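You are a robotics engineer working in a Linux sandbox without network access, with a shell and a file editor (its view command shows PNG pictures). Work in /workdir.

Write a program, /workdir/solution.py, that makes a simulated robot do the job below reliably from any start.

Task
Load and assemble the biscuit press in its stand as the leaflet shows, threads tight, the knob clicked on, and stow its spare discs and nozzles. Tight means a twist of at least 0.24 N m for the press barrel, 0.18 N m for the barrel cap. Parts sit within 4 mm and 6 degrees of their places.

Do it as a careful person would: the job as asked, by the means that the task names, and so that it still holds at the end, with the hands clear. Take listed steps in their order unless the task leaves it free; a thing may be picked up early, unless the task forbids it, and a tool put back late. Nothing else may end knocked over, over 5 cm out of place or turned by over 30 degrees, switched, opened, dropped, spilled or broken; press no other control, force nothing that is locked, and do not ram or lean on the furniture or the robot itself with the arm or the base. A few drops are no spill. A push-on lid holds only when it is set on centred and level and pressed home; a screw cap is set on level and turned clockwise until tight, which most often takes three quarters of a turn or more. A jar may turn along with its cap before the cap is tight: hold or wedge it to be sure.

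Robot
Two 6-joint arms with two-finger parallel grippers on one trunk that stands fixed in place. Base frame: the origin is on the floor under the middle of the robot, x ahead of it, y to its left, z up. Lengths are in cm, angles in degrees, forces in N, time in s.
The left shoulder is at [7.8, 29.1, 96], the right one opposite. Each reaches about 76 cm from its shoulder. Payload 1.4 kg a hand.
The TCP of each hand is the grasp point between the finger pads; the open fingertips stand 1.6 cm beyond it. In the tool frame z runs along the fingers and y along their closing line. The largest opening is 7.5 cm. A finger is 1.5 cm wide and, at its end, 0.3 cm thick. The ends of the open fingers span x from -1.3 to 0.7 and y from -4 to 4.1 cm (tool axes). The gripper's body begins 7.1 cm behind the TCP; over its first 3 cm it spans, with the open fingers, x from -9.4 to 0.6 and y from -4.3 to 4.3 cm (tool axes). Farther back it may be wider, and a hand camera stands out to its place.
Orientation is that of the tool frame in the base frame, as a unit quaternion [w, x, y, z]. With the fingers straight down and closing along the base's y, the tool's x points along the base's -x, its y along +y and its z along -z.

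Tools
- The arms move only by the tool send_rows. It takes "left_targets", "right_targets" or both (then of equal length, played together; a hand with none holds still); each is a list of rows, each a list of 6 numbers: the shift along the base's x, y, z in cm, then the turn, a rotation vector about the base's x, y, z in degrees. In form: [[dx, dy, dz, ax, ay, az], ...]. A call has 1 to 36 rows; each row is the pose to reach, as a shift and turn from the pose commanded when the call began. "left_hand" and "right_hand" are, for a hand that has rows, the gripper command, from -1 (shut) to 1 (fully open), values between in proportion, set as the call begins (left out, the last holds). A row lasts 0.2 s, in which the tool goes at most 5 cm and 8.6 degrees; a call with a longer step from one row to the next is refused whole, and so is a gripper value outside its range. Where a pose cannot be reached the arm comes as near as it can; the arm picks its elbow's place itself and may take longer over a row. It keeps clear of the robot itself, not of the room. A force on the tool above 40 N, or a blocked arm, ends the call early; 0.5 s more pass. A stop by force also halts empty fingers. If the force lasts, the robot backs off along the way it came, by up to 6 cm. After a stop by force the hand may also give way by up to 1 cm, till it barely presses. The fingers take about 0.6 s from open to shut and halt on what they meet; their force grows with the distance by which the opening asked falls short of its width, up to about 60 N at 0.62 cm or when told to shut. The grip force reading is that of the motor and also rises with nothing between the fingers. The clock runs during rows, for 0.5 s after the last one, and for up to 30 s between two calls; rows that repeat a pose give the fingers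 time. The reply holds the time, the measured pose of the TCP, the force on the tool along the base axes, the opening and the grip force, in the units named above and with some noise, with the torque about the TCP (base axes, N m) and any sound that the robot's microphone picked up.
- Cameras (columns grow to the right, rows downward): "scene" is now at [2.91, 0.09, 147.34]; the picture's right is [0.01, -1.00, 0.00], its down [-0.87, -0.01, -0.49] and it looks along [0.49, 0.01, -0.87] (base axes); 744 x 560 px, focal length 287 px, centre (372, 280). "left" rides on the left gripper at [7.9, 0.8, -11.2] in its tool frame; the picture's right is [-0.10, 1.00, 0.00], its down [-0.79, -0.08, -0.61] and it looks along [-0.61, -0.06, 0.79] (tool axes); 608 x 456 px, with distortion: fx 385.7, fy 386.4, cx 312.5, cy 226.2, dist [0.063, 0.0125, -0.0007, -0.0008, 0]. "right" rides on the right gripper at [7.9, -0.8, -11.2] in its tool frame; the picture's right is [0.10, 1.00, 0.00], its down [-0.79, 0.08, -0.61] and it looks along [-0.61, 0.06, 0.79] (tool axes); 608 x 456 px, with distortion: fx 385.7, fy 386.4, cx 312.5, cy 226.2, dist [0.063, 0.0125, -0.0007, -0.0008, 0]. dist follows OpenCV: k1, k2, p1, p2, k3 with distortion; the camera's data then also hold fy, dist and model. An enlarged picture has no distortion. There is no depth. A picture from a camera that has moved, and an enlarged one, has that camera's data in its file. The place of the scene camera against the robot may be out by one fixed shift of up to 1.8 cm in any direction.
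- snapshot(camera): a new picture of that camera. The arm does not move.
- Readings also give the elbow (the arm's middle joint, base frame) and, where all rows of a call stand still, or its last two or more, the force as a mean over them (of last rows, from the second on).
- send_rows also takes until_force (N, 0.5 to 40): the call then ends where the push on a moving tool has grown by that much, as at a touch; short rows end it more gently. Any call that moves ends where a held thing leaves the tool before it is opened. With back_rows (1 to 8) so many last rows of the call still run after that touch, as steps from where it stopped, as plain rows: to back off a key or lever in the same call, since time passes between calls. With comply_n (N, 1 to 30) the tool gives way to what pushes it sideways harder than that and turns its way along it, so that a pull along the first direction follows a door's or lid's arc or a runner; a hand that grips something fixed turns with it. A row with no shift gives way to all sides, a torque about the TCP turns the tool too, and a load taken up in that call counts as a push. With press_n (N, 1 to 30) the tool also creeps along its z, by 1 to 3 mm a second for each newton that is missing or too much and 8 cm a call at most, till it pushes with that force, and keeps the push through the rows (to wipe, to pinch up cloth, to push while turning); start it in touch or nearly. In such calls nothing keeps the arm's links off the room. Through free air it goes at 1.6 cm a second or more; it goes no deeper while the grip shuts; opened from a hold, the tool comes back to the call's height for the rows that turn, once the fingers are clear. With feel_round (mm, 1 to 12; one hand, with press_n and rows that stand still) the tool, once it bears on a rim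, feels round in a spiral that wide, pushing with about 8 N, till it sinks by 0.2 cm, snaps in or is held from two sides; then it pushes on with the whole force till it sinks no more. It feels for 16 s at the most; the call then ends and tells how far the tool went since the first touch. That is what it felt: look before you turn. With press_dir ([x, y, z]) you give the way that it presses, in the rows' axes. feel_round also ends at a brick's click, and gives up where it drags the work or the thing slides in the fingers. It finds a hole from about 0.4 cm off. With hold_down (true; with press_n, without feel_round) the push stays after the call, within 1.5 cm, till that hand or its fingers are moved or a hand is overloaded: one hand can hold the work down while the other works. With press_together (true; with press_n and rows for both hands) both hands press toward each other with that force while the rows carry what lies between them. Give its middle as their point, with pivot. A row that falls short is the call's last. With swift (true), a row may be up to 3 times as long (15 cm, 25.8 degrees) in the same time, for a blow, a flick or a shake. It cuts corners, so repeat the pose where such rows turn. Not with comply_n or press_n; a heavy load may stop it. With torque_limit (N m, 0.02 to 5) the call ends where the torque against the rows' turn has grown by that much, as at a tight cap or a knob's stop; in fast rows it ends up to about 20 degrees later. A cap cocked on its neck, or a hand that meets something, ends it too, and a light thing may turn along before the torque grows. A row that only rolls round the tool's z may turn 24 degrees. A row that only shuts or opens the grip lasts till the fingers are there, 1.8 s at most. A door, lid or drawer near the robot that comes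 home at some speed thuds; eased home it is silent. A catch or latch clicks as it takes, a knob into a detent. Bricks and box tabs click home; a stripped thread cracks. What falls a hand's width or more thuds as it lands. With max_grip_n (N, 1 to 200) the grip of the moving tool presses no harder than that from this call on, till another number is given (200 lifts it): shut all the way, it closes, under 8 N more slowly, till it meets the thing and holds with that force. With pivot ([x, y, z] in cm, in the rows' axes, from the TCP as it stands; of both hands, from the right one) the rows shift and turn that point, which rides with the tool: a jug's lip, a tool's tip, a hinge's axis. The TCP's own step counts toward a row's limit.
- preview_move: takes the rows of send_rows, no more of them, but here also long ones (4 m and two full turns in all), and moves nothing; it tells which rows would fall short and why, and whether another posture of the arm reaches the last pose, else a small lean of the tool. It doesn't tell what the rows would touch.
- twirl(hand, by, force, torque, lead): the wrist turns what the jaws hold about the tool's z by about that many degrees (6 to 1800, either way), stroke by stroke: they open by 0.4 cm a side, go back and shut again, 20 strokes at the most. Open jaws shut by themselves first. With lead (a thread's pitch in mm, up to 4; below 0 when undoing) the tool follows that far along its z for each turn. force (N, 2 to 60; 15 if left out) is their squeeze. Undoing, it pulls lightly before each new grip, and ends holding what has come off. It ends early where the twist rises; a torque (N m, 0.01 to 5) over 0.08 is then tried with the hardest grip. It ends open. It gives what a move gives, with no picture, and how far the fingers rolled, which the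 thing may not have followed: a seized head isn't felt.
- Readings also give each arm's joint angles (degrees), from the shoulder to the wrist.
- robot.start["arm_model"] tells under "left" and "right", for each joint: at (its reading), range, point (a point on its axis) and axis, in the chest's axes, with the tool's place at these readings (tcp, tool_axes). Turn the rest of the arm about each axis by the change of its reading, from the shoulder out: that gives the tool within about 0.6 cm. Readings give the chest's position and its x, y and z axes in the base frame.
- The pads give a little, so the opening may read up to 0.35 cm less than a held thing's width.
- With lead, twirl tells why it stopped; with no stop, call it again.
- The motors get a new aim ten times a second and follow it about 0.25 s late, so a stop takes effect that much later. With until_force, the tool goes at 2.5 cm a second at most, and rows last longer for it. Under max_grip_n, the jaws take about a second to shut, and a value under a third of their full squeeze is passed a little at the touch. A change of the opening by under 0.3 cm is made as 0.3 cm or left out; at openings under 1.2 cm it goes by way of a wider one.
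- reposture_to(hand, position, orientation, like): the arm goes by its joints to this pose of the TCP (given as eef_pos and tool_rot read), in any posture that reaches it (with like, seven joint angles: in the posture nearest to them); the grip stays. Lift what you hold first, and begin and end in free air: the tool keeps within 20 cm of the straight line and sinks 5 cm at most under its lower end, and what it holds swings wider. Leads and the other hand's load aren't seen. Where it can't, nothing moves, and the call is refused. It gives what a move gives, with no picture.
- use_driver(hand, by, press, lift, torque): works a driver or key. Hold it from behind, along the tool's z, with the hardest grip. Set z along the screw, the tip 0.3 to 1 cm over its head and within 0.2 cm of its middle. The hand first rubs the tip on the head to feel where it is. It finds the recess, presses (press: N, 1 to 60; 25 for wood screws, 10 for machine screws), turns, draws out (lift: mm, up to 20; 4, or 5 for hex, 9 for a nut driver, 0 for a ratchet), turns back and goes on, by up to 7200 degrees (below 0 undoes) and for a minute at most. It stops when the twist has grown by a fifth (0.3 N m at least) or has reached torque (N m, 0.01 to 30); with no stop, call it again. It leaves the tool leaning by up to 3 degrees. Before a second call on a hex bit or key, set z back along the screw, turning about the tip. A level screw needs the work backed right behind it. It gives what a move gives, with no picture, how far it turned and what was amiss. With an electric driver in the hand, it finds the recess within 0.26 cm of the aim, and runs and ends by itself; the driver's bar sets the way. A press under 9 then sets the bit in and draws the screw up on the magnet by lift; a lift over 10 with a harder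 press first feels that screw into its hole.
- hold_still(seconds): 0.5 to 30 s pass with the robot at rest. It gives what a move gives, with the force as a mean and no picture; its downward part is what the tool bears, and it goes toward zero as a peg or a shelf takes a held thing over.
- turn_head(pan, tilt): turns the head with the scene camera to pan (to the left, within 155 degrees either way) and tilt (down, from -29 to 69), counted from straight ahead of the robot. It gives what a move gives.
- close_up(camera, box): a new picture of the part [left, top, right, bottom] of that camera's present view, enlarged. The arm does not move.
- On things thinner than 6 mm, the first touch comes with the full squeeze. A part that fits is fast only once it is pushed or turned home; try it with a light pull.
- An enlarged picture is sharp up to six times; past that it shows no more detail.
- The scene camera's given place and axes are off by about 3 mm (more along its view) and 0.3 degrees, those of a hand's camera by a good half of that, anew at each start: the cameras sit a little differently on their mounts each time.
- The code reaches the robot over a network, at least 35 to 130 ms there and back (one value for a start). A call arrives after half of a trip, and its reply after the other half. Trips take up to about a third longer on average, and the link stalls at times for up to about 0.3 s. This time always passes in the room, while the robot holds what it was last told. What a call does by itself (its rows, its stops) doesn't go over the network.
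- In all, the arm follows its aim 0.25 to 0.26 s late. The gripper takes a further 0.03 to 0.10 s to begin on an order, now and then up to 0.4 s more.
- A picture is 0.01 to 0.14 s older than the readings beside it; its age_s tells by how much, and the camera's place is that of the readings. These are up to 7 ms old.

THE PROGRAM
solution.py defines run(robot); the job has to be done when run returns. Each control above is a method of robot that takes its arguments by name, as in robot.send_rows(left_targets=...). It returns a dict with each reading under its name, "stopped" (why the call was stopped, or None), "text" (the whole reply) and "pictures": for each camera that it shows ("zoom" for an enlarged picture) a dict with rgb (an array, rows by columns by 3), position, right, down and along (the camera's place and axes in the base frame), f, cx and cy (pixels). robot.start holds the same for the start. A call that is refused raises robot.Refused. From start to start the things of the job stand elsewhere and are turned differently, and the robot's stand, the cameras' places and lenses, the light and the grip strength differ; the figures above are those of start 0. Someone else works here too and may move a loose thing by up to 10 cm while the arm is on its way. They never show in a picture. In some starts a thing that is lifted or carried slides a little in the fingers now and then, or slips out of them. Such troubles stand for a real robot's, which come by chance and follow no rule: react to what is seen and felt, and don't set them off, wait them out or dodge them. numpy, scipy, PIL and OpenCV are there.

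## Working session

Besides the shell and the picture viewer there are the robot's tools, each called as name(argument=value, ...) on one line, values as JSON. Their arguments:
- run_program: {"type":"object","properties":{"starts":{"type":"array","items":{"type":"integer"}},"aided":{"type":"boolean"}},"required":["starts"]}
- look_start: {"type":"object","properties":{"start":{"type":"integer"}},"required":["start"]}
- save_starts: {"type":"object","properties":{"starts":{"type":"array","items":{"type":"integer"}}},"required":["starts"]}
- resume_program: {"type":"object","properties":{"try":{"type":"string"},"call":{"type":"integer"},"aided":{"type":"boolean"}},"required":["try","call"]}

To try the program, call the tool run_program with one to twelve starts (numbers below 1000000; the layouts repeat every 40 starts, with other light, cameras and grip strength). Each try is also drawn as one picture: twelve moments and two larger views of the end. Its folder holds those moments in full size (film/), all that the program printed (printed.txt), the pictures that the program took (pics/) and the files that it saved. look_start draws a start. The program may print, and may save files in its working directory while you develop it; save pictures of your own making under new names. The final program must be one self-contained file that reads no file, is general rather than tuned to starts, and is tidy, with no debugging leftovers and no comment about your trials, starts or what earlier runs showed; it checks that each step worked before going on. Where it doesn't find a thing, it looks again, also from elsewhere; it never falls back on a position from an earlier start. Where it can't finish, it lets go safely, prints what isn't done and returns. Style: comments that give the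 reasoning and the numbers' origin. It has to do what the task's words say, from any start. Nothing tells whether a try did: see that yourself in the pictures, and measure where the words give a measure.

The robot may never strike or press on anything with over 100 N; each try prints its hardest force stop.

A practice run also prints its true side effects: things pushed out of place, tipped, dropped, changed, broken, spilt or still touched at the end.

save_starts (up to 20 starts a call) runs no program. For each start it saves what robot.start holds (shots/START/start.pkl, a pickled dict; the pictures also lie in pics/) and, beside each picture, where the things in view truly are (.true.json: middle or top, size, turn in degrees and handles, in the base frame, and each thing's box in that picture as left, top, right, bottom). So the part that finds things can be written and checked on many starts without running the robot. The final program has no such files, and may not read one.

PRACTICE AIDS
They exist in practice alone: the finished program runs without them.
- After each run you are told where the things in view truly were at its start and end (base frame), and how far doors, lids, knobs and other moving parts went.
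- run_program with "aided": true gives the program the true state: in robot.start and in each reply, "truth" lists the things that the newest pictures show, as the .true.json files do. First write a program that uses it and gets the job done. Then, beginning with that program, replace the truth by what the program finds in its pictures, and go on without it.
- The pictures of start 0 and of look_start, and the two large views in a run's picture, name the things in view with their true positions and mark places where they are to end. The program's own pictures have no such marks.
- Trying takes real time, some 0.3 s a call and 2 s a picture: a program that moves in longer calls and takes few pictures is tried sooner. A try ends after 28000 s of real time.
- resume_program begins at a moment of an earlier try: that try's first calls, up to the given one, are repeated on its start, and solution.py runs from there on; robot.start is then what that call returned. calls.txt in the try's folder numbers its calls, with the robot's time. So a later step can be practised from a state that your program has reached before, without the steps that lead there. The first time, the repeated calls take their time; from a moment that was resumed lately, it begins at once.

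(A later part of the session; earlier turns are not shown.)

```bash
cd /workdir && cat src/h_world.py src/i_handle.py
```

```text
class World:
    """What is known of the room, and the looks and free moves that keep it up to date."""

    def __init__(self, robot):
        self.link, self.parts = Link(robot), make_parts()
        self.arms = [Arm(self.link, name) for name in ("left", "right")]
        self.room, self.stand, self.hues = Room(self.parts), self.parts["stand"], {}

    def picture(self, camera, box=None):
        if box is None:
            shot = self.link.call("snapshot", camera=camera)["pictures"][camera]
        else:
            shot = self.link.call("close_up", camera=camera, box=[float(edge) for edge in box])["pictures"]["zoom"]
        picture = Picture(shot, self.hues.get(camera))
        self.hues.setdefault(camera, picture.table_hue)
        return picture

    # -- the head camera --

    def enlarged(self, centre, half):
        """The head camera's close-up of the table within half (cm, along x and y) of a point."""
        view = self.overview
        corners = view.pixel([(centre[0] + i * half[0], centre[1] + j * half[1], self.room.table) for i in (-1, 1) for j in (-1, 1)])
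        size = np.minimum(max(np.ptp(corners, axis=0) / (4, 3)) * np.array([4, 3]), view.size)
        low = np.clip((corners.min(0) + corners.max(0) - size) / 2, 0, view.size - size)
        return self.picture("scene", [*low, *(low + size)])

    def tiles(self):
        """Close-ups of all that the arms can reach: 15 to 75 cm ahead and some 50 cm to either side."""
        return [self.enlarged((x, y), (21, 31)) for x in (33, 58) for y in (-20, 26)]

    def accept(self, part, fits):
        """Takes a part's pose from the best of some fits and returns that fit, if it is good enough."""
        best = max(fits, key=lambda fit: merit(fit, part), default=None)
        if best is None or merit(best, part) < FOUND:
            part.pose = None
            return None
        part.pose = best.pose
        if part.name == "drying block":
            self.spot_discs(best.picture)
        if part.name == "dough" and part.carrier:
            part.carrier.pose = part.pose @ inv(part.laid_out)
        return best

    def spot(self, pictures, part, others=()):
        """Searches pictures for a part: as it was laid out or, once it has been handled, however it may lie."""
        if part.laid_out is None:
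            part.carrier = None
        rests, bodies = resting_poses(part) if part.laid_out is None else [part.laid_out], self.room.bodies(part) + list(others)
        return self.accept(part, [fit for picture in pictures for fit in search(picture, part, rests, self.room, bodies)])

    def spot_discs(self, picture):
        """The discs start on the drying block: one flat on its pedestal, two on edge in its slots."""
        rack = self.parts["drying block"]
        places = [pose((*PEDESTAL, 2.2))] + [on_edge(*slot, 1.2) for slot in BLOCK_SLOTS]
        discs = [part for part in self.parts.values() if part.carrier is rack]

        def fits(turn):
            turned_rack = Body(rack.solids, rack.pose @ upright((0, 0, 0), turn))
            return turned_rack.pose, [max((Fit(picture, Body(disc.solids, turned_rack.pose @ place), lying(0.4, 2, 2), [turned_rack])
                                           .slide(0.8).refine() for place in places), key=lambda f: f.score) for disc in discs]

        rack.pose, found = max(fits(0), fits(180), key=lambda option: sum(fit.score for fit in option[1]))
        for disc, fit in zip(discs, found):
            disc.pose = fit.pose if fit.score > TRACKED else None

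    def missing(self):
        """The things to search for. The saucer and the discs are found by way of the dough and the drying block."""
        rack = self.parts["drying block"]
        return [part for part in self.parts.values()
                if part.pose is None and part.name != "saucer" and not (part.carrier is rack and rack.pose is None)]

    def spot_missing(self, pictures, others=()):
        for part in self.missing():
            self.spot(pictures, part, others)

    def survey(self):
        """Finds the table and the parts with the head camera, the arms swung out of its way; then calibrates the arms."""
        room = self.room
        for arm in self.arms:
            arm.follow(np.linspace(arm.joints, PARKED, 4)[1:])
        self.link.call("turn_head", pan=0, tilt=58)
        self.overview, room.table = self.picture("scene"), USUAL_TABLE
        chart_table(room, self.overview, [])
        tiles = self.tiles()
        fit = self.spot(tiles, self.stand)
        if not fit:
            raise Failure("the stand is not in sight")
        fit = Fit(fit.picture, self.stand, spread(3, (0.2, 0.2, 3)), []).refine()
        self.stand.pose, room.table = upright(fit.pose[:3, 3], heading(fit.pose[:3, 0])), fit.pose[2, 3]
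        self.spot_missing(tiles)
        chart_table(room, self.overview, room.bodies())
        for arm in self.arms:
            self.calibrate(arm)

    def look_round(self):
        """Checks with the head camera where the loose things are, and searches for those that are gone."""
        for arm in self.arms:
            self.park(arm)
        tiles = self.tiles()
        for part in self.room.bodies():
            in_plain_view = part.pose is not None and part.pose[0, 3] > PLATE_EDGE + 7      # the plate hides what is nearer
            if in_plain_view and part.seat is None and part.name != "saucer" and part.carrier is not self.parts["drying block"]:
                others = self.room.bodies(part)
                self.accept(part, [Fit(tile, part, lying(0.7, 5), neighbours(tile, part, others)).slide(1.0).refine() for tile in tiles])
            elif part.not_at and norm(part.middle - part.not_at[-1]) < 1:
                part.pose = None
        self.spot_missing(tiles)
        if self.stand.pose is None:
            raise Failure("the stand is not in sight")
        self.move_with_stand()

    def find_missing(self):
        """Searches the table with the hands' cameras, first where the head camera can't see."""
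        for x, y in ((19, 4), (19, 20), (19, 36), (36, 2), (36, 18), (36, 36), (56, 6), (56, 26)):
            for arm in self.arms:
                if not self.missing():
                    return
                for picture in self.views(arm, np.array([x, -arm.side * y, self.room.table]), 32, 1):
                    picture.pose = arm.tool() @ arm.mount
                    self.spot_missing([picture], self.in_view(arm)[-1:])
        for part in self.missing():
            if part.period != 360:      # perhaps it has fallen over
                part.laid_out = None

    # -- free moves --

    def balls(self, arm):
        hand = hand_balls(arm.opening)
        return np.vstack([hand, load_balls(arm.load, arm.hold)]) if arm.load else hand

    def go(self, arm, q):
        path = None if np.isnan(q).any() else self.room.route(arm, q, self.balls(arm), self.room.bodies())
        if path is None:
            raise Failure(f"no clear way for the {arm.name} arm")
        arm.follow(path)

    def park(self, arm):
        if arm not in self.room.busy and np.abs(arm.joints - PARKED).max() > 3:
            self.go(arm, PARKED)

    def bring(self, arm, T):
        """Takes a hand to T, the other arm out of the way first."""
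        self.park(self.arms[arm is self.arms[0]])
        if norm(step_between(arm.tool(), T)) > 0.1:
            self.go(arm, arm.solve(T))

    # -- the hand cameras --

    def in_view(self, arm):
        """All that a hand's camera may see, its own fingers and their load included."""
        if arm.load:
            arm.load.pose = arm.tool() @ arm.hold
        hand = Body(finger_solids(arm.opening), arm.tool(), held=True)
        return self.room.bodies() + [hand] + [arm.load] * bool(arm.load)

    def sight(self, arm, picture, part, covariance, reach):
        """Fits a part that stands in the room, and corrects both its pose and the arm's errors by that."""
        expected = arm.camera()
        picture.pose = expected[0]
        fit = Fit(picture, part, covariance, neighbours(picture, part, self.in_view(arm)), expected[1]).slide(reach).refine()
        if fit.score < TRACKED or fit.seen < min(2 * part.radius, 8):
            return False
        arm.learn(expected, fit.camera, fit.camera_covariance)
        picture.pose = arm.tool() @ arm.mount
        part.pose = picture.pose @ inv(fit.camera) @ fit.pose
        return True

    def sight_stand(self, arm, picture, shift=0.1, reach=1.0):
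        found = self.sight(arm, picture, self.stand, spread((shift, shift, 0.01), (0.01, 0.01, 4 * shift)), reach)
        self.move_with_stand()
        return found

    def sight_work(self, arm, part):
        """Takes a look at the stand or, where that is out of view, at a part that sits in it."""
        picture = self.picture(arm.name)
        if not self.sight_stand(arm, picture):
            before = part.pose
            self.sight(arm, picture, part, spread((0.1, 0.1, 0.3), 0.3), 0.6)
            self.stand.pose = pose((part.pose - before)[:3, 3]) @ self.stand.pose
            self.move_with_stand()

    def move_with_stand(self):
        self.stand.pose = upright((*self.stand.pose[:2, 3], self.room.table), heading(self.stand.pose[:3, 0]))
        for part in self.parts.values():
            if part.seat is not None:
                part.pose = self.stand.pose @ part.seat

    def sight_load(self, arm, picture):
        """Measures how the load sits in the hand. It can slide and pivot between the pads, but hardly across them."""
        picture.pose, axes = arm.tool() @ arm.mount, block_diag(*[arm.tool()[:3, :3]] * 2)
        others = neighbours(picture, arm.load, self.in_view(arm))
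        fit = Fit(picture, arm.load, axes @ spread((0.3, 0.2, 0.15), (1, 3, 2)) @ axes.T, others).slide(0.6).refine()
        if fit.score > TRACKED:
            arm.hold, arm.load.pose = inv(arm.tool()) @ fit.pose, fit.pose
        return fit.score > TRACKED

    def sight_fingers(self, arm, picture):
        """The camera sits some 2 mm from its given place on the hand; the fingers in its picture show how."""
        picture.pose = arm.mount
        fit = Fit(picture, Body(finger_solids(arm.opening), pose()), EXACT, [], arm.mount_doubt).slide(0.6).refine()
        if fit.score > FOUND:
            arm.mount, arm.mount_doubt = fit.camera, fit.camera_covariance + spread(0.02, 0.02)

    def views(self, arm, point, distance, count):
        """Takes the hand's camera to so many viewpoints in turn, each from another side, and yields their pictures of a point."""
        R = (about(2, np.arange(0, 360, 15))[:, None] @ about(1, np.array([-30, -15, 0, 15, 30])) @ DOWN).reshape(-1, 3, 3)
        sights = arm.mount[:3, 3] + distance * unit(np.array([-0.45, 0, 0.9]))      # between the fingers, ahead of their tips
        tools = pose(point - R @ sights, R)
        steep = angle_from_down(R @ unit(sights - arm.mount[:3, 3]))
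        costs = self.room.cost(arm, tools, hand_balls(FULL_OPENING), self.room.bodies(), 5) * 3 + ((steep - 25) / 20) ** 2
        eyes = apply(tools, arm.mount[None, :3, 3])[:, 0]
        past_plate = point[0] + (eyes[:, 0] - point[0]) * (PLATE_TOP - point[2]) / np.maximum(eyes[:, 2] - point[2], 1) - PLATE_EDGE
        costs += np.clip(7 - past_plate, 0, None) ** 2 / 3
        for _ in range(count if np.isfinite(costs.min()) else 0):
            best = tools[costs.argmin()]
            costs += [4 * np.exp(-(norm(step_between(best, T)[3:]) / 50) ** 2) for T in tools]
            self.bring(arm, best)
            yield self.picture(arm.name)

    def look_out(self, arm, tool, seat, part=None):
        """A pose near tool from which the hand's camera sees the stand around a seat, and the top of a part in it."""
        marks = [apply(self.stand.pose, ring_points(3.4, BOARD + 0.7, 12, seat[:2, 3]))]
        if part:
            marks.append(apply(part.pose, part.corners[part.corners[:, 2] > part.height - 0.05][::2]))
        riders = [(b.solids, inv(arm.tool() @ arm.mount) @ b.pose) for b in self.in_view(arm) if b.held]
        back = unit(tool[:3, 0] * (1, 1, 0))
        shifts = np.array([a * back + b * np.cross(Z, back) for a in (0, -2, -4, 3, 6, 9, 12, 16) for b in (0, -3.5, 3.5)])
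        tools = pose(shifts) @ tool
        costs = 0.02 * norm(shifts, axis=1) + 0.02 * self.room.cost(arm, tools, self.balls(arm), self.room.bodies())
        for k in np.flatnonzero(np.isfinite(costs)):
            view = inv(tools[k] @ arm.mount)
            placed = riders + [(b.solids, view @ b.pose) for b in self.room.bodies() if b.name != "barrel"]
            for points in (apply(view, mark) for mark in marks):
                framed = (np.abs(points[:, :2]) < points[:, 2:] * (0.72, 0.52)).all(1)
                costs[k] -= min((framed & (cast(placed, unit(points))[0] > norm(points, axis=1) - 0.4)).mean(), 0.45)
        return tools[costs.argmin()]

    def calibrate(self, arm):
        """Looks at the stand from two postures, which shows most of what an arm's joint readings miss."""
        seen = 0
        for picture in self.views(arm, self.stand.middle, 30, 6):
            self.sight_fingers(arm, picture)
            seen += self.sight_stand(arm, picture, 0.02, 1.5 if seen else 6)
            if seen == 2:
                return
        if not seen:
            raise Failure(f"the {arm.name} hand's camera does not find the stand")

# ---------------------------------------------------------------------------
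# Handling: picking a part up, and setting it down or into its place.
# ---------------------------------------------------------------------------

HOVER = 4.0     # a hand stops this far above its work to look


class Grasp:
    """One way to move a part: the arm, the tool's pose in the part's frame, the opening that the part
    asks for, and the part's pose where it is let go."""

    def __init__(self, arm, grip, width, target, cost):
        self.arm, self.grip, self.width, self.target, self.cost = arm, grip, width, target, cost


class Handler(World):
    def grip_costs(self, arm, poses, grips, opening, rise, bodies):
        """What each grip costs on a part at each pose, there and on the way up from there."""
        tools, balls = poses[:, None] @ grips, hand_balls(opening)
        costs = self.room.cost(arm, tools, balls, bodies) + (angle_from_down(tools[..., :3, 2]) / 31) ** 2
        for height in (1.5, rise):
            fine = np.isfinite(costs)
            if fine.any():
                costs[fine] += 0.4 * self.room.cost(arm, drawn_up(tools[fine], height), balls, bodies)
        return costs

    def plan(self, part, source, targets, rise, choice, target_costs=0.0):
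        """The best grasp that takes a part from the source pose to one of the targets by one of a choice of grips,
        or None. The part's symmetry leaves the hand's direction free at either end, so each is chosen by itself."""
        (grips, costs, width), alike = choice, likenesses(part)
        sources, ends = source @ alike, (np.array(targets)[:, None] @ alike).reshape(-1, 4, 4)
        best, others = None, self.room.bodies(part)
        for arm in self.arms:
            take = self.grip_costs(arm, sources, grips, min(width + 2, FULL_OPENING), HOVER + 1, others + [Body(part.solids, source)])
            usable = np.isfinite(take).any(0)
            if not usable.any():
                continue
            put = self.grip_costs(arm, ends, grips[usable], width + 0.8, rise, others)
            put += np.repeat(np.broadcast_to(target_costs, len(targets)), len(alike))[:, None]
            total = costs[usable] + take[:, usable].min(0) + put.min(0)
            k = total.argmin()
            if np.isfinite(total[k]) and (best is None or total[k] < best.cost):
                turn = alike[take[:, usable][:, k].argmin()]
                best = Grasp(arm, turn @ grips[usable][k], width, ends[put[:, k].argmin()] @ inv(turn), total[k])
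        return best

    def free_spots(self, part):
        """Upright poses on bare table, well apart from each other and from all things."""
        room = self.room
        xy = np.stack(np.meshgrid(np.arange(24, 62, 2.0), np.arange(-36, 42, 2.0)), -1).reshape(-1, 2)
        points = np.c_[xy, np.full(len(xy), room.table + 0.3)]
        space = np.min([gaps_to(body, points, np.zeros(len(xy))) for body in room.bodies(part)] + [room.look_up(room.bare, xy)], axis=0)
        worth = np.minimum(space - part.radius, 5) - 0.06 * norm(xy - (part.middle + self.stand.middle)[:2] / 2, axis=1)
        worth[space < part.radius + 1.2] = -np.inf
        spots = []
        while len(spots) < 14 and np.isfinite(worth.max()):
            spots.append(pose((*xy[worth.argmax()], room.table)))
            worth[norm(xy - spots[-1][:2, 3], axis=1) < 7] = -np.inf
        return spots

    def stage(self, part, target, rise):
        """Stands a part upright on a free spot from which a hand can take it on to the target.
        Where no hand can do that in one go, lays it on its side in a way that makes it possible."""
        def costs(sources, targets, height, choice):
            return [getattr(self.plan(part, source, ends, height, choice), "cost", np.inf) for source, ends in zip(sources, targets)]

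        spots = self.free_spots(part)
        onward = np.array(costs(spots, [[target]] * len(spots), rise, rim_grips(part, 45)))
        anyhow = rim_grips(part, 135, (part.grip, 5.0, 1.5) if part.name == "barrel" else None)
        grasp = self.plan(part, part.pose, spots, HOVER, anyhow, onward) if spots else None
        if grasp is None:
            sides = [(spots[k] @ upright((0, 0, 0), yaw) @ rest, k) for k in np.argsort(onward)[:3] for yaw in range(0, 360, 45)
                     for rest in resting_poses(part) if abs(rest[2, 2]) < 0.5]
            if sides:
                poses, ks = zip(*sides)
                further = costs(poses, [[spots[k]] for k in ks], HOVER, rim_grips(part, 75))
                grasp = self.plan(part, part.pose, poses, HOVER, anyhow, further + onward[list(ks)])
        if grasp is None:
            raise Failure(f"no hand can take the {part.name} where it lies")
        self.pick(part, grasp)
        self.set_down(grasp.arm, grasp.target)

    def set_down(self, arm, target):
        part = arm.load
        self.bring(arm, lifted(target, 2.5) @ inv(arm.hold))
        self.sight_load(arm, self.picture(arm.name))
        arm.settle(lifted(target, 0.8) @ inv(arm.hold), tolerance=(0.15, 0.4))
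        self.lower(arm, lifted(target, -0.3) @ inv(arm.hold))
        self.release(arm, arm.opening + 1.6, HOVER)
        part.pose = pose((*part.pose[:2, 3], target[2, 3]), target[:3, :3])

    def sight_loose(self, arm, picture, part, shift, reach):
        """Fits a part that stands free; whatever it stands on is taken to have moved with it."""
        before = part.pose
        found = self.sight(arm, picture, part, lying(shift, 8, 0.3 if part.tilt < 5 else 2), reach)
        for other in self.room.bodies(part):
            if part.carrier and part.carrier in (other, other.carrier):
                other.pose = pose((part.pose - before)[:3, 3] * (1, 1, 0)) @ other.pose
        return found

    def pick(self, part, grasp):
        arm = grasp.arm
        arm.set_fingers(min(grasp.width + 2, FULL_OPENING))

        def hover_and_look(shift, reach):
            self.bring(arm, drawn_up(part.pose @ grasp.grip, HOVER + 1))
            return self.sight_loose(arm, self.picture(arm.name), part, shift, reach)

        too_flat = angle_from_down((part.pose @ grasp.grip @ arm.mount)[:3, 2]) > 55       # no view to measure by
        if too_flat or not hover_and_look(1.0, 2.5):
            if not any(self.sight_loose(arm, picture, part, 1.0, 2.5) for picture in self.views(arm, part.middle, 24, 2)):
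                part.not_at.append(part.middle)
                raise Failure(f"the {part.name} is not where it was")
            hover_and_look(0.3, 0.8)
        arm.settle(drawn_up(part.pose @ grasp.grip, 2.5), tolerance=(0.15, 0.4))
        arm.line(part.pose @ grasp.grip, 0.6)
        self.sight_loose(arm, self.picture(arm.name), part, 0.3, 0.8)
        arm.settle(part.pose @ grasp.grip, tolerance=(0.1, 0.15))
        arm.set_fingers(0, part.squeeze)
        if not -min(part.give, grasp.width / 2) < arm.opening - grasp.width < 0.3:
            raise Failure(f"the fingers did not close on the {part.name}")
        # The pads centre the part between them.
        arm.hold = inv(arm.tool()) @ part.pose
        arm.hold[1, 3] -= apply(arm.hold, Z * part.grip)[1]
        arm.load, arm.taken_from, arm.held_width = part, part.pose, arm.opening
        part.held, part.seat, part.carrier, part.laid_out = True, None, None, None
        arm.line(drawn_up(arm.tool(), HOVER), 0.8)

    def release(self, arm, opening, rise):
        part = arm.load
        part.pose, part.held, arm.load = arm.tool() @ arm.hold, False, None
        arm.set_fingers(min(opening, FULL_OPENING), part.squeeze)
        arm.line(drawn_up(arm.tool(), rise), 0.8)

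    def lower(self, arm, tool, rim=0.0, hop=0.07):
        """Lowers the hand in short steps until it is at the pose tool or bears on something, and returns
        the height that is left. Above a rim of the given height the wrist keeps the load over its goal.
        Should it hang on that rim, it hops along a spiral: sliding would only drag the loose work along."""
        foot = arm.hold[:3, 3] if arm.load else TIP
        goal, hops, stuck, lowest = apply(tool, foot), 0, 0, np.inf
        while True:
            height = apply(arm.tool(), foot)[2] - goal[2]
            stuck, lowest = (0, height) if height < lowest - 0.1 else (stuck + 1, lowest)
            inside = height < rim - 0.6 or height < 0.3
            if height < 0.05 or stuck > 1 and (inside or rim < 0.5 or hops == 6):
                return height
            rise = -min(0.5 if inside else 0.3, height + 0.1) - 0.3 * stuck      # a stuck joint needs a longer pull
            if stuck > 1:
                hops, lowest, rise = hops + 1, np.inf, 0.5
            wander = about(2, 137.5 * hops) @ X * hop * np.sqrt(hops)      # spread evenly, like seeds in a sunflower
            if inside:
                arm.line(pose(wander + Z * (height + rise)) @ tool, 0.25, free=False)
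            else:
                arm.follow([arm.by_wrist(arm.solve(lifted(arm.tool(), rise)), foot, goal + wander)], free=False)

    def aim(self, arm, seat, height, receiver):
        """Brings the load over its seat at a height, correcting by what the hand's camera sees of both.
        Returns the pose that it is to be lowered to."""
        part = arm.load
        self.bring(arm, self.look_out(arm, lifted(self.stand.pose @ seat, height + 1.5) @ inv(arm.hold), seat, receiver))
        received = receiver is None
        for look in range(4):
            picture = self.picture(arm.name)
            if not self.sight_stand(arm, picture) and not look:
                raise Failure("the stand is not where it was")
            if receiver:
                if self.sight(arm, picture, receiver, spread((0.05, 0.05, 0.03), (0.8, 0.8, 1) if receiver.name == "plunger" else 0.3), 0.4):
                    receiver.seat, received = inv(self.stand.pose) @ receiver.pose, True
                seat = pose(np.r_[apply(receiver.seat, Z * receiver.height)[:2], seat[2, 3]], seat[:3, :3])
            self.sight_load(arm, picture)
            target = self.stand.pose @ seat
            miss = part.pose[:3, 3] - lifted(target, height)[:3, 3]
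            if norm(miss[:2]) > 1.5:
                arm.line(lifted(target, height + 1) @ inv(arm.hold))
            arm.settle(lifted(target, height) @ inv(arm.hold), apply(arm.hold, np.zeros(3)), (0.1, 0.3))
            if look and norm(miss) < 0.5:
                break
        if not received:
            raise Failure(f"the {receiver.name} is not seen in its place")
        return target
```

```bash
cd /workdir && cat src/e_arm.py src/g_survey.py
```

```text
# ---------------------------------------------------------------------------
# Arms. Moves are planned in joint angles, because the joints' friction and the
# errors of their readings both belong to single joints.
# ---------------------------------------------------------------------------

# Link lengths and joint ranges as robot.start["arm_model"] gives them.
UPPER_ARM, FOREARM, WRIST, HAND = 26.4, np.array([24.5, 0, 6]), 7.4, np.array([4.4, 0, 16.63])
LOWEST = np.array([-148, -88, 2, -88, 2, -118.0])
HIGHEST = np.array([173, 118, 175, 88, 178, 118.0])
DOWN = np.diag([-1.0, 1, -1])
PARKED = np.array([-45, 0, 95, 80, 90, 0.0])    # swung outward, clear of the head camera's view of the table
# Friction makes each joint stop this many degrees short of its aim, moving up and moving down.
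DRAG = np.array([[0.35, 1.55, 0.75, 1.2, 1.05, 0.85], [0.35, 1.75, 1.45, 1.15, 1.05, 0.85]])
STIFFNESS = np.array([1.4, 1.4, 1.4, 0.42, 0.175, 0.175])       # N m for each degree that a joint trails its aim
FULL_OPENING = 7.5
TIP = np.array([0, 0, 1.6])     # midway between the fingertips' ends, in the tool frame


class Failure(Exception):
    """A step did not work out."""


class Stopped(Failure):
    """The robot ended a move early."""


class Link:
    """The robot, with its latest readings at hand."""

    def __init__(self, robot):
        self.robot, self.reading = robot, dict(robot.start)

    def call(self, control, **arguments):
        try:
            reply = getattr(self.robot, control)(**arguments)
        except self.robot.Refused as refusal:
            raise Failure(f"the robot refused a call: {refusal}") from refusal
        self.reading.update(reply)
        return reply


class Arm:
    def __init__(self, link, name):
        self.link, self.name, self.side = link, name, 1 if name == "right" else -1
        self.base = np.array(link.reading["chest position"]) + (6, -30 * self.side, 0)
        self.aim, self.drag = self.joints, DRAG.copy()
        shot, q = link.reading["pictures"][name], self.read("tool_rot")
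        self.mount = inv(pose(self.read("eef_pos"), Rotation.from_quat(np.roll(q, -1)).as_matrix())) @ camera_pose(shot)
        self.mount_doubt = spread(0.16, 0.15)
        # What the readings miss: an offset for each joint, a shift of the whole arm against the
        # head camera, and a small remainder that holds only near the posture of the last picture.
        self.error = np.zeros(15)
        self.doubt = np.diag(np.r_[[2.5] * 6, [1.0] * 3, [0.15] * 3, [0.3] * 3] ** 2)
        self.looked_from = self.joints
        self.load, self.hold = None, None       # the part in the hand, and its pose in the tool frame
        self.taken_from, self.held_width = None, 0.0

    def read(self, key):
        return np.array(self.link.reading[f"{self.name}_{key}"], float)

    @property
    def joints(self):
        return np.delete(self.read("joint angles"), 2)

    @property
    def opening(self):
        return float(self.read("opening"))

    def chain(self, q):
        """Elbow, wrist and tool pose for joint angles (or an array of them), taken at face value."""
        q0, q1, q2, q3, q4, q5 = np.moveaxis(q, -1, 0)
        turret = about(2, self.side * q0)
        elbow = self.base + turret @ (2 * X) + turret @ about(1, q1) @ (UPPER_ARM * Z)
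        wrist = elbow + turret @ about(1, q1 + q2 - 90) @ FOREARM
        pitch = turret @ about(1, q1 + q2 + q3 - 180)
        R = pitch @ about(0, self.side * (90 - q4)) @ about(2, -self.side * q5) @ DOWN
        return elbow, wrist, pose(wrist - pitch @ (WRIST * Z) + R @ HAND, R)

    def tool(self, q=None, error=None):
        """Where the tool truly is at these readings."""
        q, error = self.joints if q is None else q, self.error if error is None else error
        return nudged(self.chain(q + error[:6])[2], np.r_[error[6:9], 0, 0, 0] + error[9:])

    def solve(self, T):
        """The readings at which the tool truly is at T (NaN out of reach); undoes tool()."""
        T = nudged(T, -np.r_[self.error[6:9], 0, 0, 0] - self.error[9:])
        x, y, z = np.moveaxis(T[..., :3, 3] - T[..., :3, :3] @ HAND - self.base, -1, 0)
        azimuth = np.degrees(np.arctan2(y, x))
        M = about(2, -azimuth) @ T[..., :3, :3] @ DOWN
        pitch, roll = np.arctan2(M[..., 0, 2], M[..., 2, 2]), np.arctan2(M[..., 1, 0], M[..., 1, 1])
        out, up = np.hypot(x, y) - 2 + WRIST * np.sin(pitch), z + WRIST * np.cos(pitch)
        span, forearm = np.hypot(out, up), norm(FOREARM)
        with np.errstate(invalid="ignore"):
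            q1 = np.arctan2(out, up) - np.arccos((UPPER_ARM ** 2 + span ** 2 - forearm ** 2) / (2 * UPPER_ARM * span))
            q2 = np.arccos((span ** 2 - UPPER_ARM ** 2 - forearm ** 2) / (2 * UPPER_ARM * forearm))
        q2 = q2 + np.arctan2(FOREARM[2], FOREARM[0])
        q4 = np.pi / 2 + self.side * np.arcsin(np.clip(M[..., 1, 2], -1, 1))
        q = [self.side * np.radians(azimuth), q1, q2, pitch + np.pi - q1 - q2, q4, -self.side * roll]
        return np.degrees(np.stack(q, -1)) - self.error[:6]

    # -- learning the errors from pictures --

    def camera(self):
        """The hand camera's pose, its covariance, and how the pose depends on the errors."""
        kept = np.exp(-norm((self.joints - self.looked_from) / (40, 40, 40, 60, 60, 120)))
        fade = np.r_[np.ones(9), np.full(6, kept)]
        self.error, self.doubt = self.error * fade, self.doubt * np.outer(fade, fade)
        self.doubt[9:, 9:] += spread(0.15, 0.3) * (1 - kept ** 2) + spread(0.02, 0.04)
        self.looked_from = self.joints
        T = self.tool() @ self.mount
        H = np.array([step_between(T, self.tool(error=self.error + 0.01 * e) @ self.mount) for e in np.eye(15)]).T * 100
        return T, H @ self.doubt @ H.T, H

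    def learn(self, expected, found, found_covariance):
        T, covariance, H = expected
        gain = self.doubt @ H.T @ np.linalg.inv(covariance)
        self.error = self.error + gain @ step_between(T, found)
        self.doubt = self.doubt - gain @ (covariance - found_covariance) @ gain.T

    # -- moving --

    def play(self, aims, opening=None, **options):
        """Sends joint aims as rows, with more rows between them where a step would be too long."""
        if opening is not None:
            options[f"{self.name}_hand"] = float(np.clip(2 * opening / FULL_OPENING - 1, -1, 1))
        rows, last = [], self.aim
        for aim in aims:
            tenths = self.chain(np.linspace(last, aim, 11))[2]
            steps = np.array([step_between(a, b) for a, b in zip(tenths, tenths[1:])]) * 10
            count = int(max(norm(steps[:, :3], axis=1).max() / 4.5, norm(steps[:, 3:], axis=1).max() / 8)) + 1
            rows += list(np.linspace(last, aim, count + 1)[1:])
            last = aim
        for first in range(0, len(rows), 36):
            start, batch = self.chain(self.aim)[2], np.array(rows[first:first + 36])
            targets = [step_between(start, T).tolist() for T in self.chain(batch)[2]]
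            reply = self.link.call("send_rows", **{f"{self.name}_targets": targets}, **options)
            self.aim = batch[-1]
            if reply["stopped"]:
                self.reset_aim()
                raise Stopped(f"the {self.name} arm was stopped: {reply['stopped']}")
        return reply

    def reset_aim(self):
        """Rows count from the commanded pose, which a stop leaves a little uncertain; this commands a known one."""
        self.aim = self.joints
        T = self.chain(self.aim)[2]
        with suppress(Failure):
            self.link.call("reposture_to", hand=self.name, position=T[:3, 3].tolist(), like=self.read("joint angles").tolist(),
                           orientation=np.roll(Rotation.from_matrix(T[:3, :3]).as_quat(), 1).tolist())

    def lead(self, direction):
        """How far ahead of the joints the aim has to be for them to move that way."""
        return np.where(direction > 0, self.drag[0], self.drag[1]) * np.sign(direction)

    def rest(self, q):
        """The aim in the middle of the friction's dead band, where the joints stick firmly at q."""
        return q + (self.drag[0] - self.drag[1]) / 2

    def strain(self, q, force):
        """How far the aim has to lie beyond the joint angles q for the TCP to push with a force."""
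        levers = np.degrees(self.chain(q + 0.01 * np.eye(6))[2][:, :3, 3] - self.chain(q)[2][:3, 3])       # in metres
        return levers @ force / STIFFNESS

    def bear_down(self, path, force, **options):
        """Takes the joints from the first point of a path through the others, pushing straight down, and keeps the push."""
        aims = [q + self.lead(np.sign(q - before)) + self.strain(q, -force * Z) for before, q in zip(path, path[1:])]
        return self.play(aims + aims[-1:] * 2, **options)

    def follow(self, path, free=True, **options):
        """Takes the joints through a path, each led by its drag in the direction that it moves.
        Where the way is free, what the joints miss at its end corrects the drag for the next move."""
        aims, at, way = [], self.joints, np.zeros(6)
        for q in path:
            moving = np.abs(q - at) > 0.06
            way = np.where(moving, np.sign(q - at), way)
            lead = np.where(way == 0, self.rest(np.zeros(6)), self.lead(way))
            if not aims:
                aims.append(at + lead)
            at = np.where(moving, q, at)
            aims.append(at + lead)
        reply = self.play(aims + [aims[-1]] * 2 + [self.rest(at)], **options)
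        if free:
            short = np.clip((at - self.joints) * way, -0.4, 0.4)
            self.drag = np.clip(self.drag + 0.6 * short * np.array([way > 0, way < 0]), 0.4 * DRAG, 1.3 * DRAG + 0.3)
        return reply

    def line(self, T, pitch=1.5, **options):
        """Takes the tool straight to T, by pitch (cm) a row."""
        start = self.tool()
        step = step_between(start, T)
        count = int(max(norm(step[:3]) / pitch, norm(step[3:]) / 5)) + 1
        path = self.solve(np.array([nudged(start, step * (k + 1) / count) for k in range(count)]))
        if np.isnan(path).any():
            raise Failure(f"the {self.name} arm cannot reach that far")
        return self.follow(path, **options)

    def by_wrist(self, q, point, goal):
        """q with the two wrist joints changed so that a point of the tool comes over goal."""
        def place(joints):
            return apply(self.tool(joints), point)[:2]
        J = np.array([place(q + e) - place(q) for e in np.eye(6)[3:5]]).T
        return q + np.r_[0, 0, 0, np.linalg.solve(J.T @ J + 0.002 * np.eye(2), J.T @ (goal[:2] - place(q))), 0]

    def settle(self, T, point=TIP, tolerance=(0.06, 0.12)):
        """Creeps up on T until a point of the tool is within tolerance, sideways and in height. The big joints
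        move in jerks of a millimetre or two, so the last bit is left to the wrist."""
        goal = apply(T, point)
        for _ in range(7):
            miss = goal - apply(self.tool(), point)
            if norm(miss[:2]) > 0.3 or abs(miss[2]) > tolerance[1] or norm(step_between(self.tool(), T)[3:]) > 1.2:
                self.line(T)
            elif norm(miss[:2]) > tolerance[0]:
                self.follow([self.by_wrist(self.joints, point, goal)])
            else:
                return
        if norm(goal - apply(self.tool(), point)) > 0.8:
            self.reset_aim()
            raise Failure(f"the {self.name} hand does not get where it should")

    def set_fingers(self, opening, force=200):
        self.play([self.aim] * (7 if opening == 0 else 3), opening, max_grip_n=force)

# ---------------------------------------------------------------------------
# Finding things: the head camera maps the table, the hand cameras look closely.
# ---------------------------------------------------------------------------

FOUND = 0.42            # a fit with a lower score shows something else
TRACKED = 0.22          # the same for a fit that begins close to where the thing has to be
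USUAL_TABLE = 73.0      # only where the search begins: the stand's apparent size gives the true height


def lying(shift, turn=10.0, lean=0.3):
    """Covariance of a thing on a level top: free to slide and turn, not to rise."""
    return spread((shift, shift, 0.03 + 0.02 * lean), (lean, lean, turn))


def neighbours(picture, body, bodies):
    """Those bodies that may hide this one in the picture or border on it."""
    def cone(b):
        to_middle = apply(b.pose, b.corners.mean(0)) - picture.pose[:3, 3]
        return to_middle, np.degrees(norm(np.ptp(b.corners, axis=0)) / 2 / norm(to_middle))
    direction, width = cone(body)
    return [b for b in bodies if b is not body and (b.held or angle(cone(b)[0], direction) < width + cone(b)[1] + 4)]


def covered_by(picture, bodies, margin):
    """Mask of the pixels that show these bodies, grown by margin pixels."""
    mask = np.zeros(picture.size[::-1], np.uint8)
    for body in bodies:
        for solid in body.solids:
            corners = apply(inv(picture.pose) @ body.pose, solid.corners)
            if corners[:, 2].max() > 1:
                cv2.fillConvexPoly(mask, cv2.convexHull(picture.project(corners).clip(-3000, 3000).astype(np.int32)), 1)
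    return cv2.dilate(mask, np.ones((2 * margin + 1,) * 2, np.uint8)) > 0


def blobs(heat, radius):
    """How much a map stands out at each place as a spot of that radius; wide areas and long lines don't."""
    heat = cv2.GaussianBlur(heat, (0, 0), 0.6 * radius)
    grid = np.stack(np.meshgrid(*map(np.arange, heat.shape[::-1])), -1)
    steps = ring_points(2 * radius, 0, 12)[:6, :2]
    return heat - np.max([sample(heat, grid + step) + sample(heat, grid - step) for step in steps], axis=0) / 2


def search(picture, part, rests, room, bodies):
    """Fits of a part in each of its resting poses at the spots of its colour."""
    columns, rows = np.meshgrid(*[np.arange(0, n, 4) for n in picture.size])
    grid = np.stack([columns, rows], -1)
    ground = picture.at_height(grid, room.table + 0.7 * part.mark).reshape(*rows.shape, 3)
    size = min(part.radius, 7) * picture.focal[0] / 4 / np.median(norm(ground - picture.pose[:3, 3], axis=2))
    heat, table = picture.likeness(part.colour), picture.likeness("table")
    if part.colour == "steel":      # it mirrors the table, so only its edges amid bare table give it away
        heat = heat * np.clip(np.hypot(*np.gradient(picture.light)) * 25 - 0.4, 0, 1) * cv2.blur(table, (int(20 * size) + 1,) * 2)
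    if part.colour == "white":      # glare makes the pale table nearly white too
        heat = heat * (1 - table)
    taken = covered_by(picture, [b for b in bodies if b.held or b.colour == part.colour or part.colour in ("steel", "white")], 3)
    heat, fits = blobs(cv2.blur(heat * ~taken, (4, 4))[rows, columns], size), []
    # What stands right before a leaflet blends with it on the map, hence the 3 cm of grace.
    heat *= (room.look_up(room.backdrop, ground[..., :2] - (3, 0)) > 0) & (room.look_up(room.beyond, ground[..., :2]) < 4)
    for _ in range(3 if part.radius > 5 else 5):
        peak = np.unravel_index(heat.argmax(), heat.shape)
        if heat[peak] < 0.015:
            break
        heat[norm(grid - grid[peak], axis=2) < 4 * 1.5 * size] = 0
        trials = []
        for rest in rests:
            level = abs(rest[2, 2]) > 0.999
            spot = picture.at_height(grid[peak], room.table + apply(rest, Z * part.mark)[2])[0]
            for yaw in np.arange(0, max(part.period, 1) if level else 360, 10 if level else 15):
                body = Body(part.solids, upright((*spot[:2], room.table), yaw) @ rest)
                trials.append(Fit(picture, body, lying(3, 10, 0.3 if level else 3), neighbours(picture, body, bodies))
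                              .slide(min(0.6 * part.radius, 2.2) + 0.6))
        fits += [fit.refine() for fit in sorted(trials, key=lambda f: -f.score)[:3] if fit.score > 0.2]
    return fits


def merit(fit, part):
    """How surely a fit shows a part: borne out from end to end, wholly in view, and amid bare table."""
    in_view = fit.framed ** 2 * min(fit.seen / (2 * np.ptp(fit.body.corners, axis=0).max()), 1)
    doubts = sum(norm(apply(fit.pose, Z * part.height / 2) - place) < 2 for place in part.not_at)
    return 0.7 ** doubts * fit.score * np.sqrt(min(fit.evenness / 0.8, 1)) * in_view * min(0.4 + fit.colour_share(-1), 1)


def chart_table(room, picture, bodies):
    """Marks from an overview where the table is bare, and where it ends at a leaflet or the wall."""
    cells = np.stack(np.meshgrid(*map(np.arange, room.SHAPE), indexing="ij"), -1) * room.CELL + room.CORNER
    pixels = picture.pixel(np.c_[cells.reshape(-1, 2), np.full(cells[..., 0].size, room.table)]).reshape(cells.shape)
    top = ((norm(picture.hue, axis=2) < 0.1) & (picture.light > -0.7)).astype(np.float32)
    top = cv2.morphologyEx((sample(top, pixels) > 0.5).astype(np.uint8), cv2.MORPH_OPEN, np.ones((3, 5), np.uint8))
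    top |= sample(covered_by(picture, bodies, 4).astype(np.float32), pixels) > 0.5
    top = cv2.morphologyEx(top, cv2.MORPH_CLOSE, np.ones((7, 7), np.uint8))
    _, labels, stats, _ = cv2.connectedComponentsWithStats(top)
    top = labels == 1 + stats[1:, cv2.CC_STAT_AREA].argmax()
    in_front = np.maximum.accumulate(top[::-1], axis=0)[::-1] | ~top.any(0)
    outline = cv2.fillConvexPoly(np.ones(room.SHAPE, np.uint8), cv2.convexHull(cv2.findNonZero(top.astype(np.uint8))), 0)
    room.bare, room.beyond = distance_transform_edt(top) * room.CELL, distance_transform_edt(outline) * room.CELL
    room.backdrop = distance_transform_edt(in_front, (0.89, 1)) * room.CELL
```

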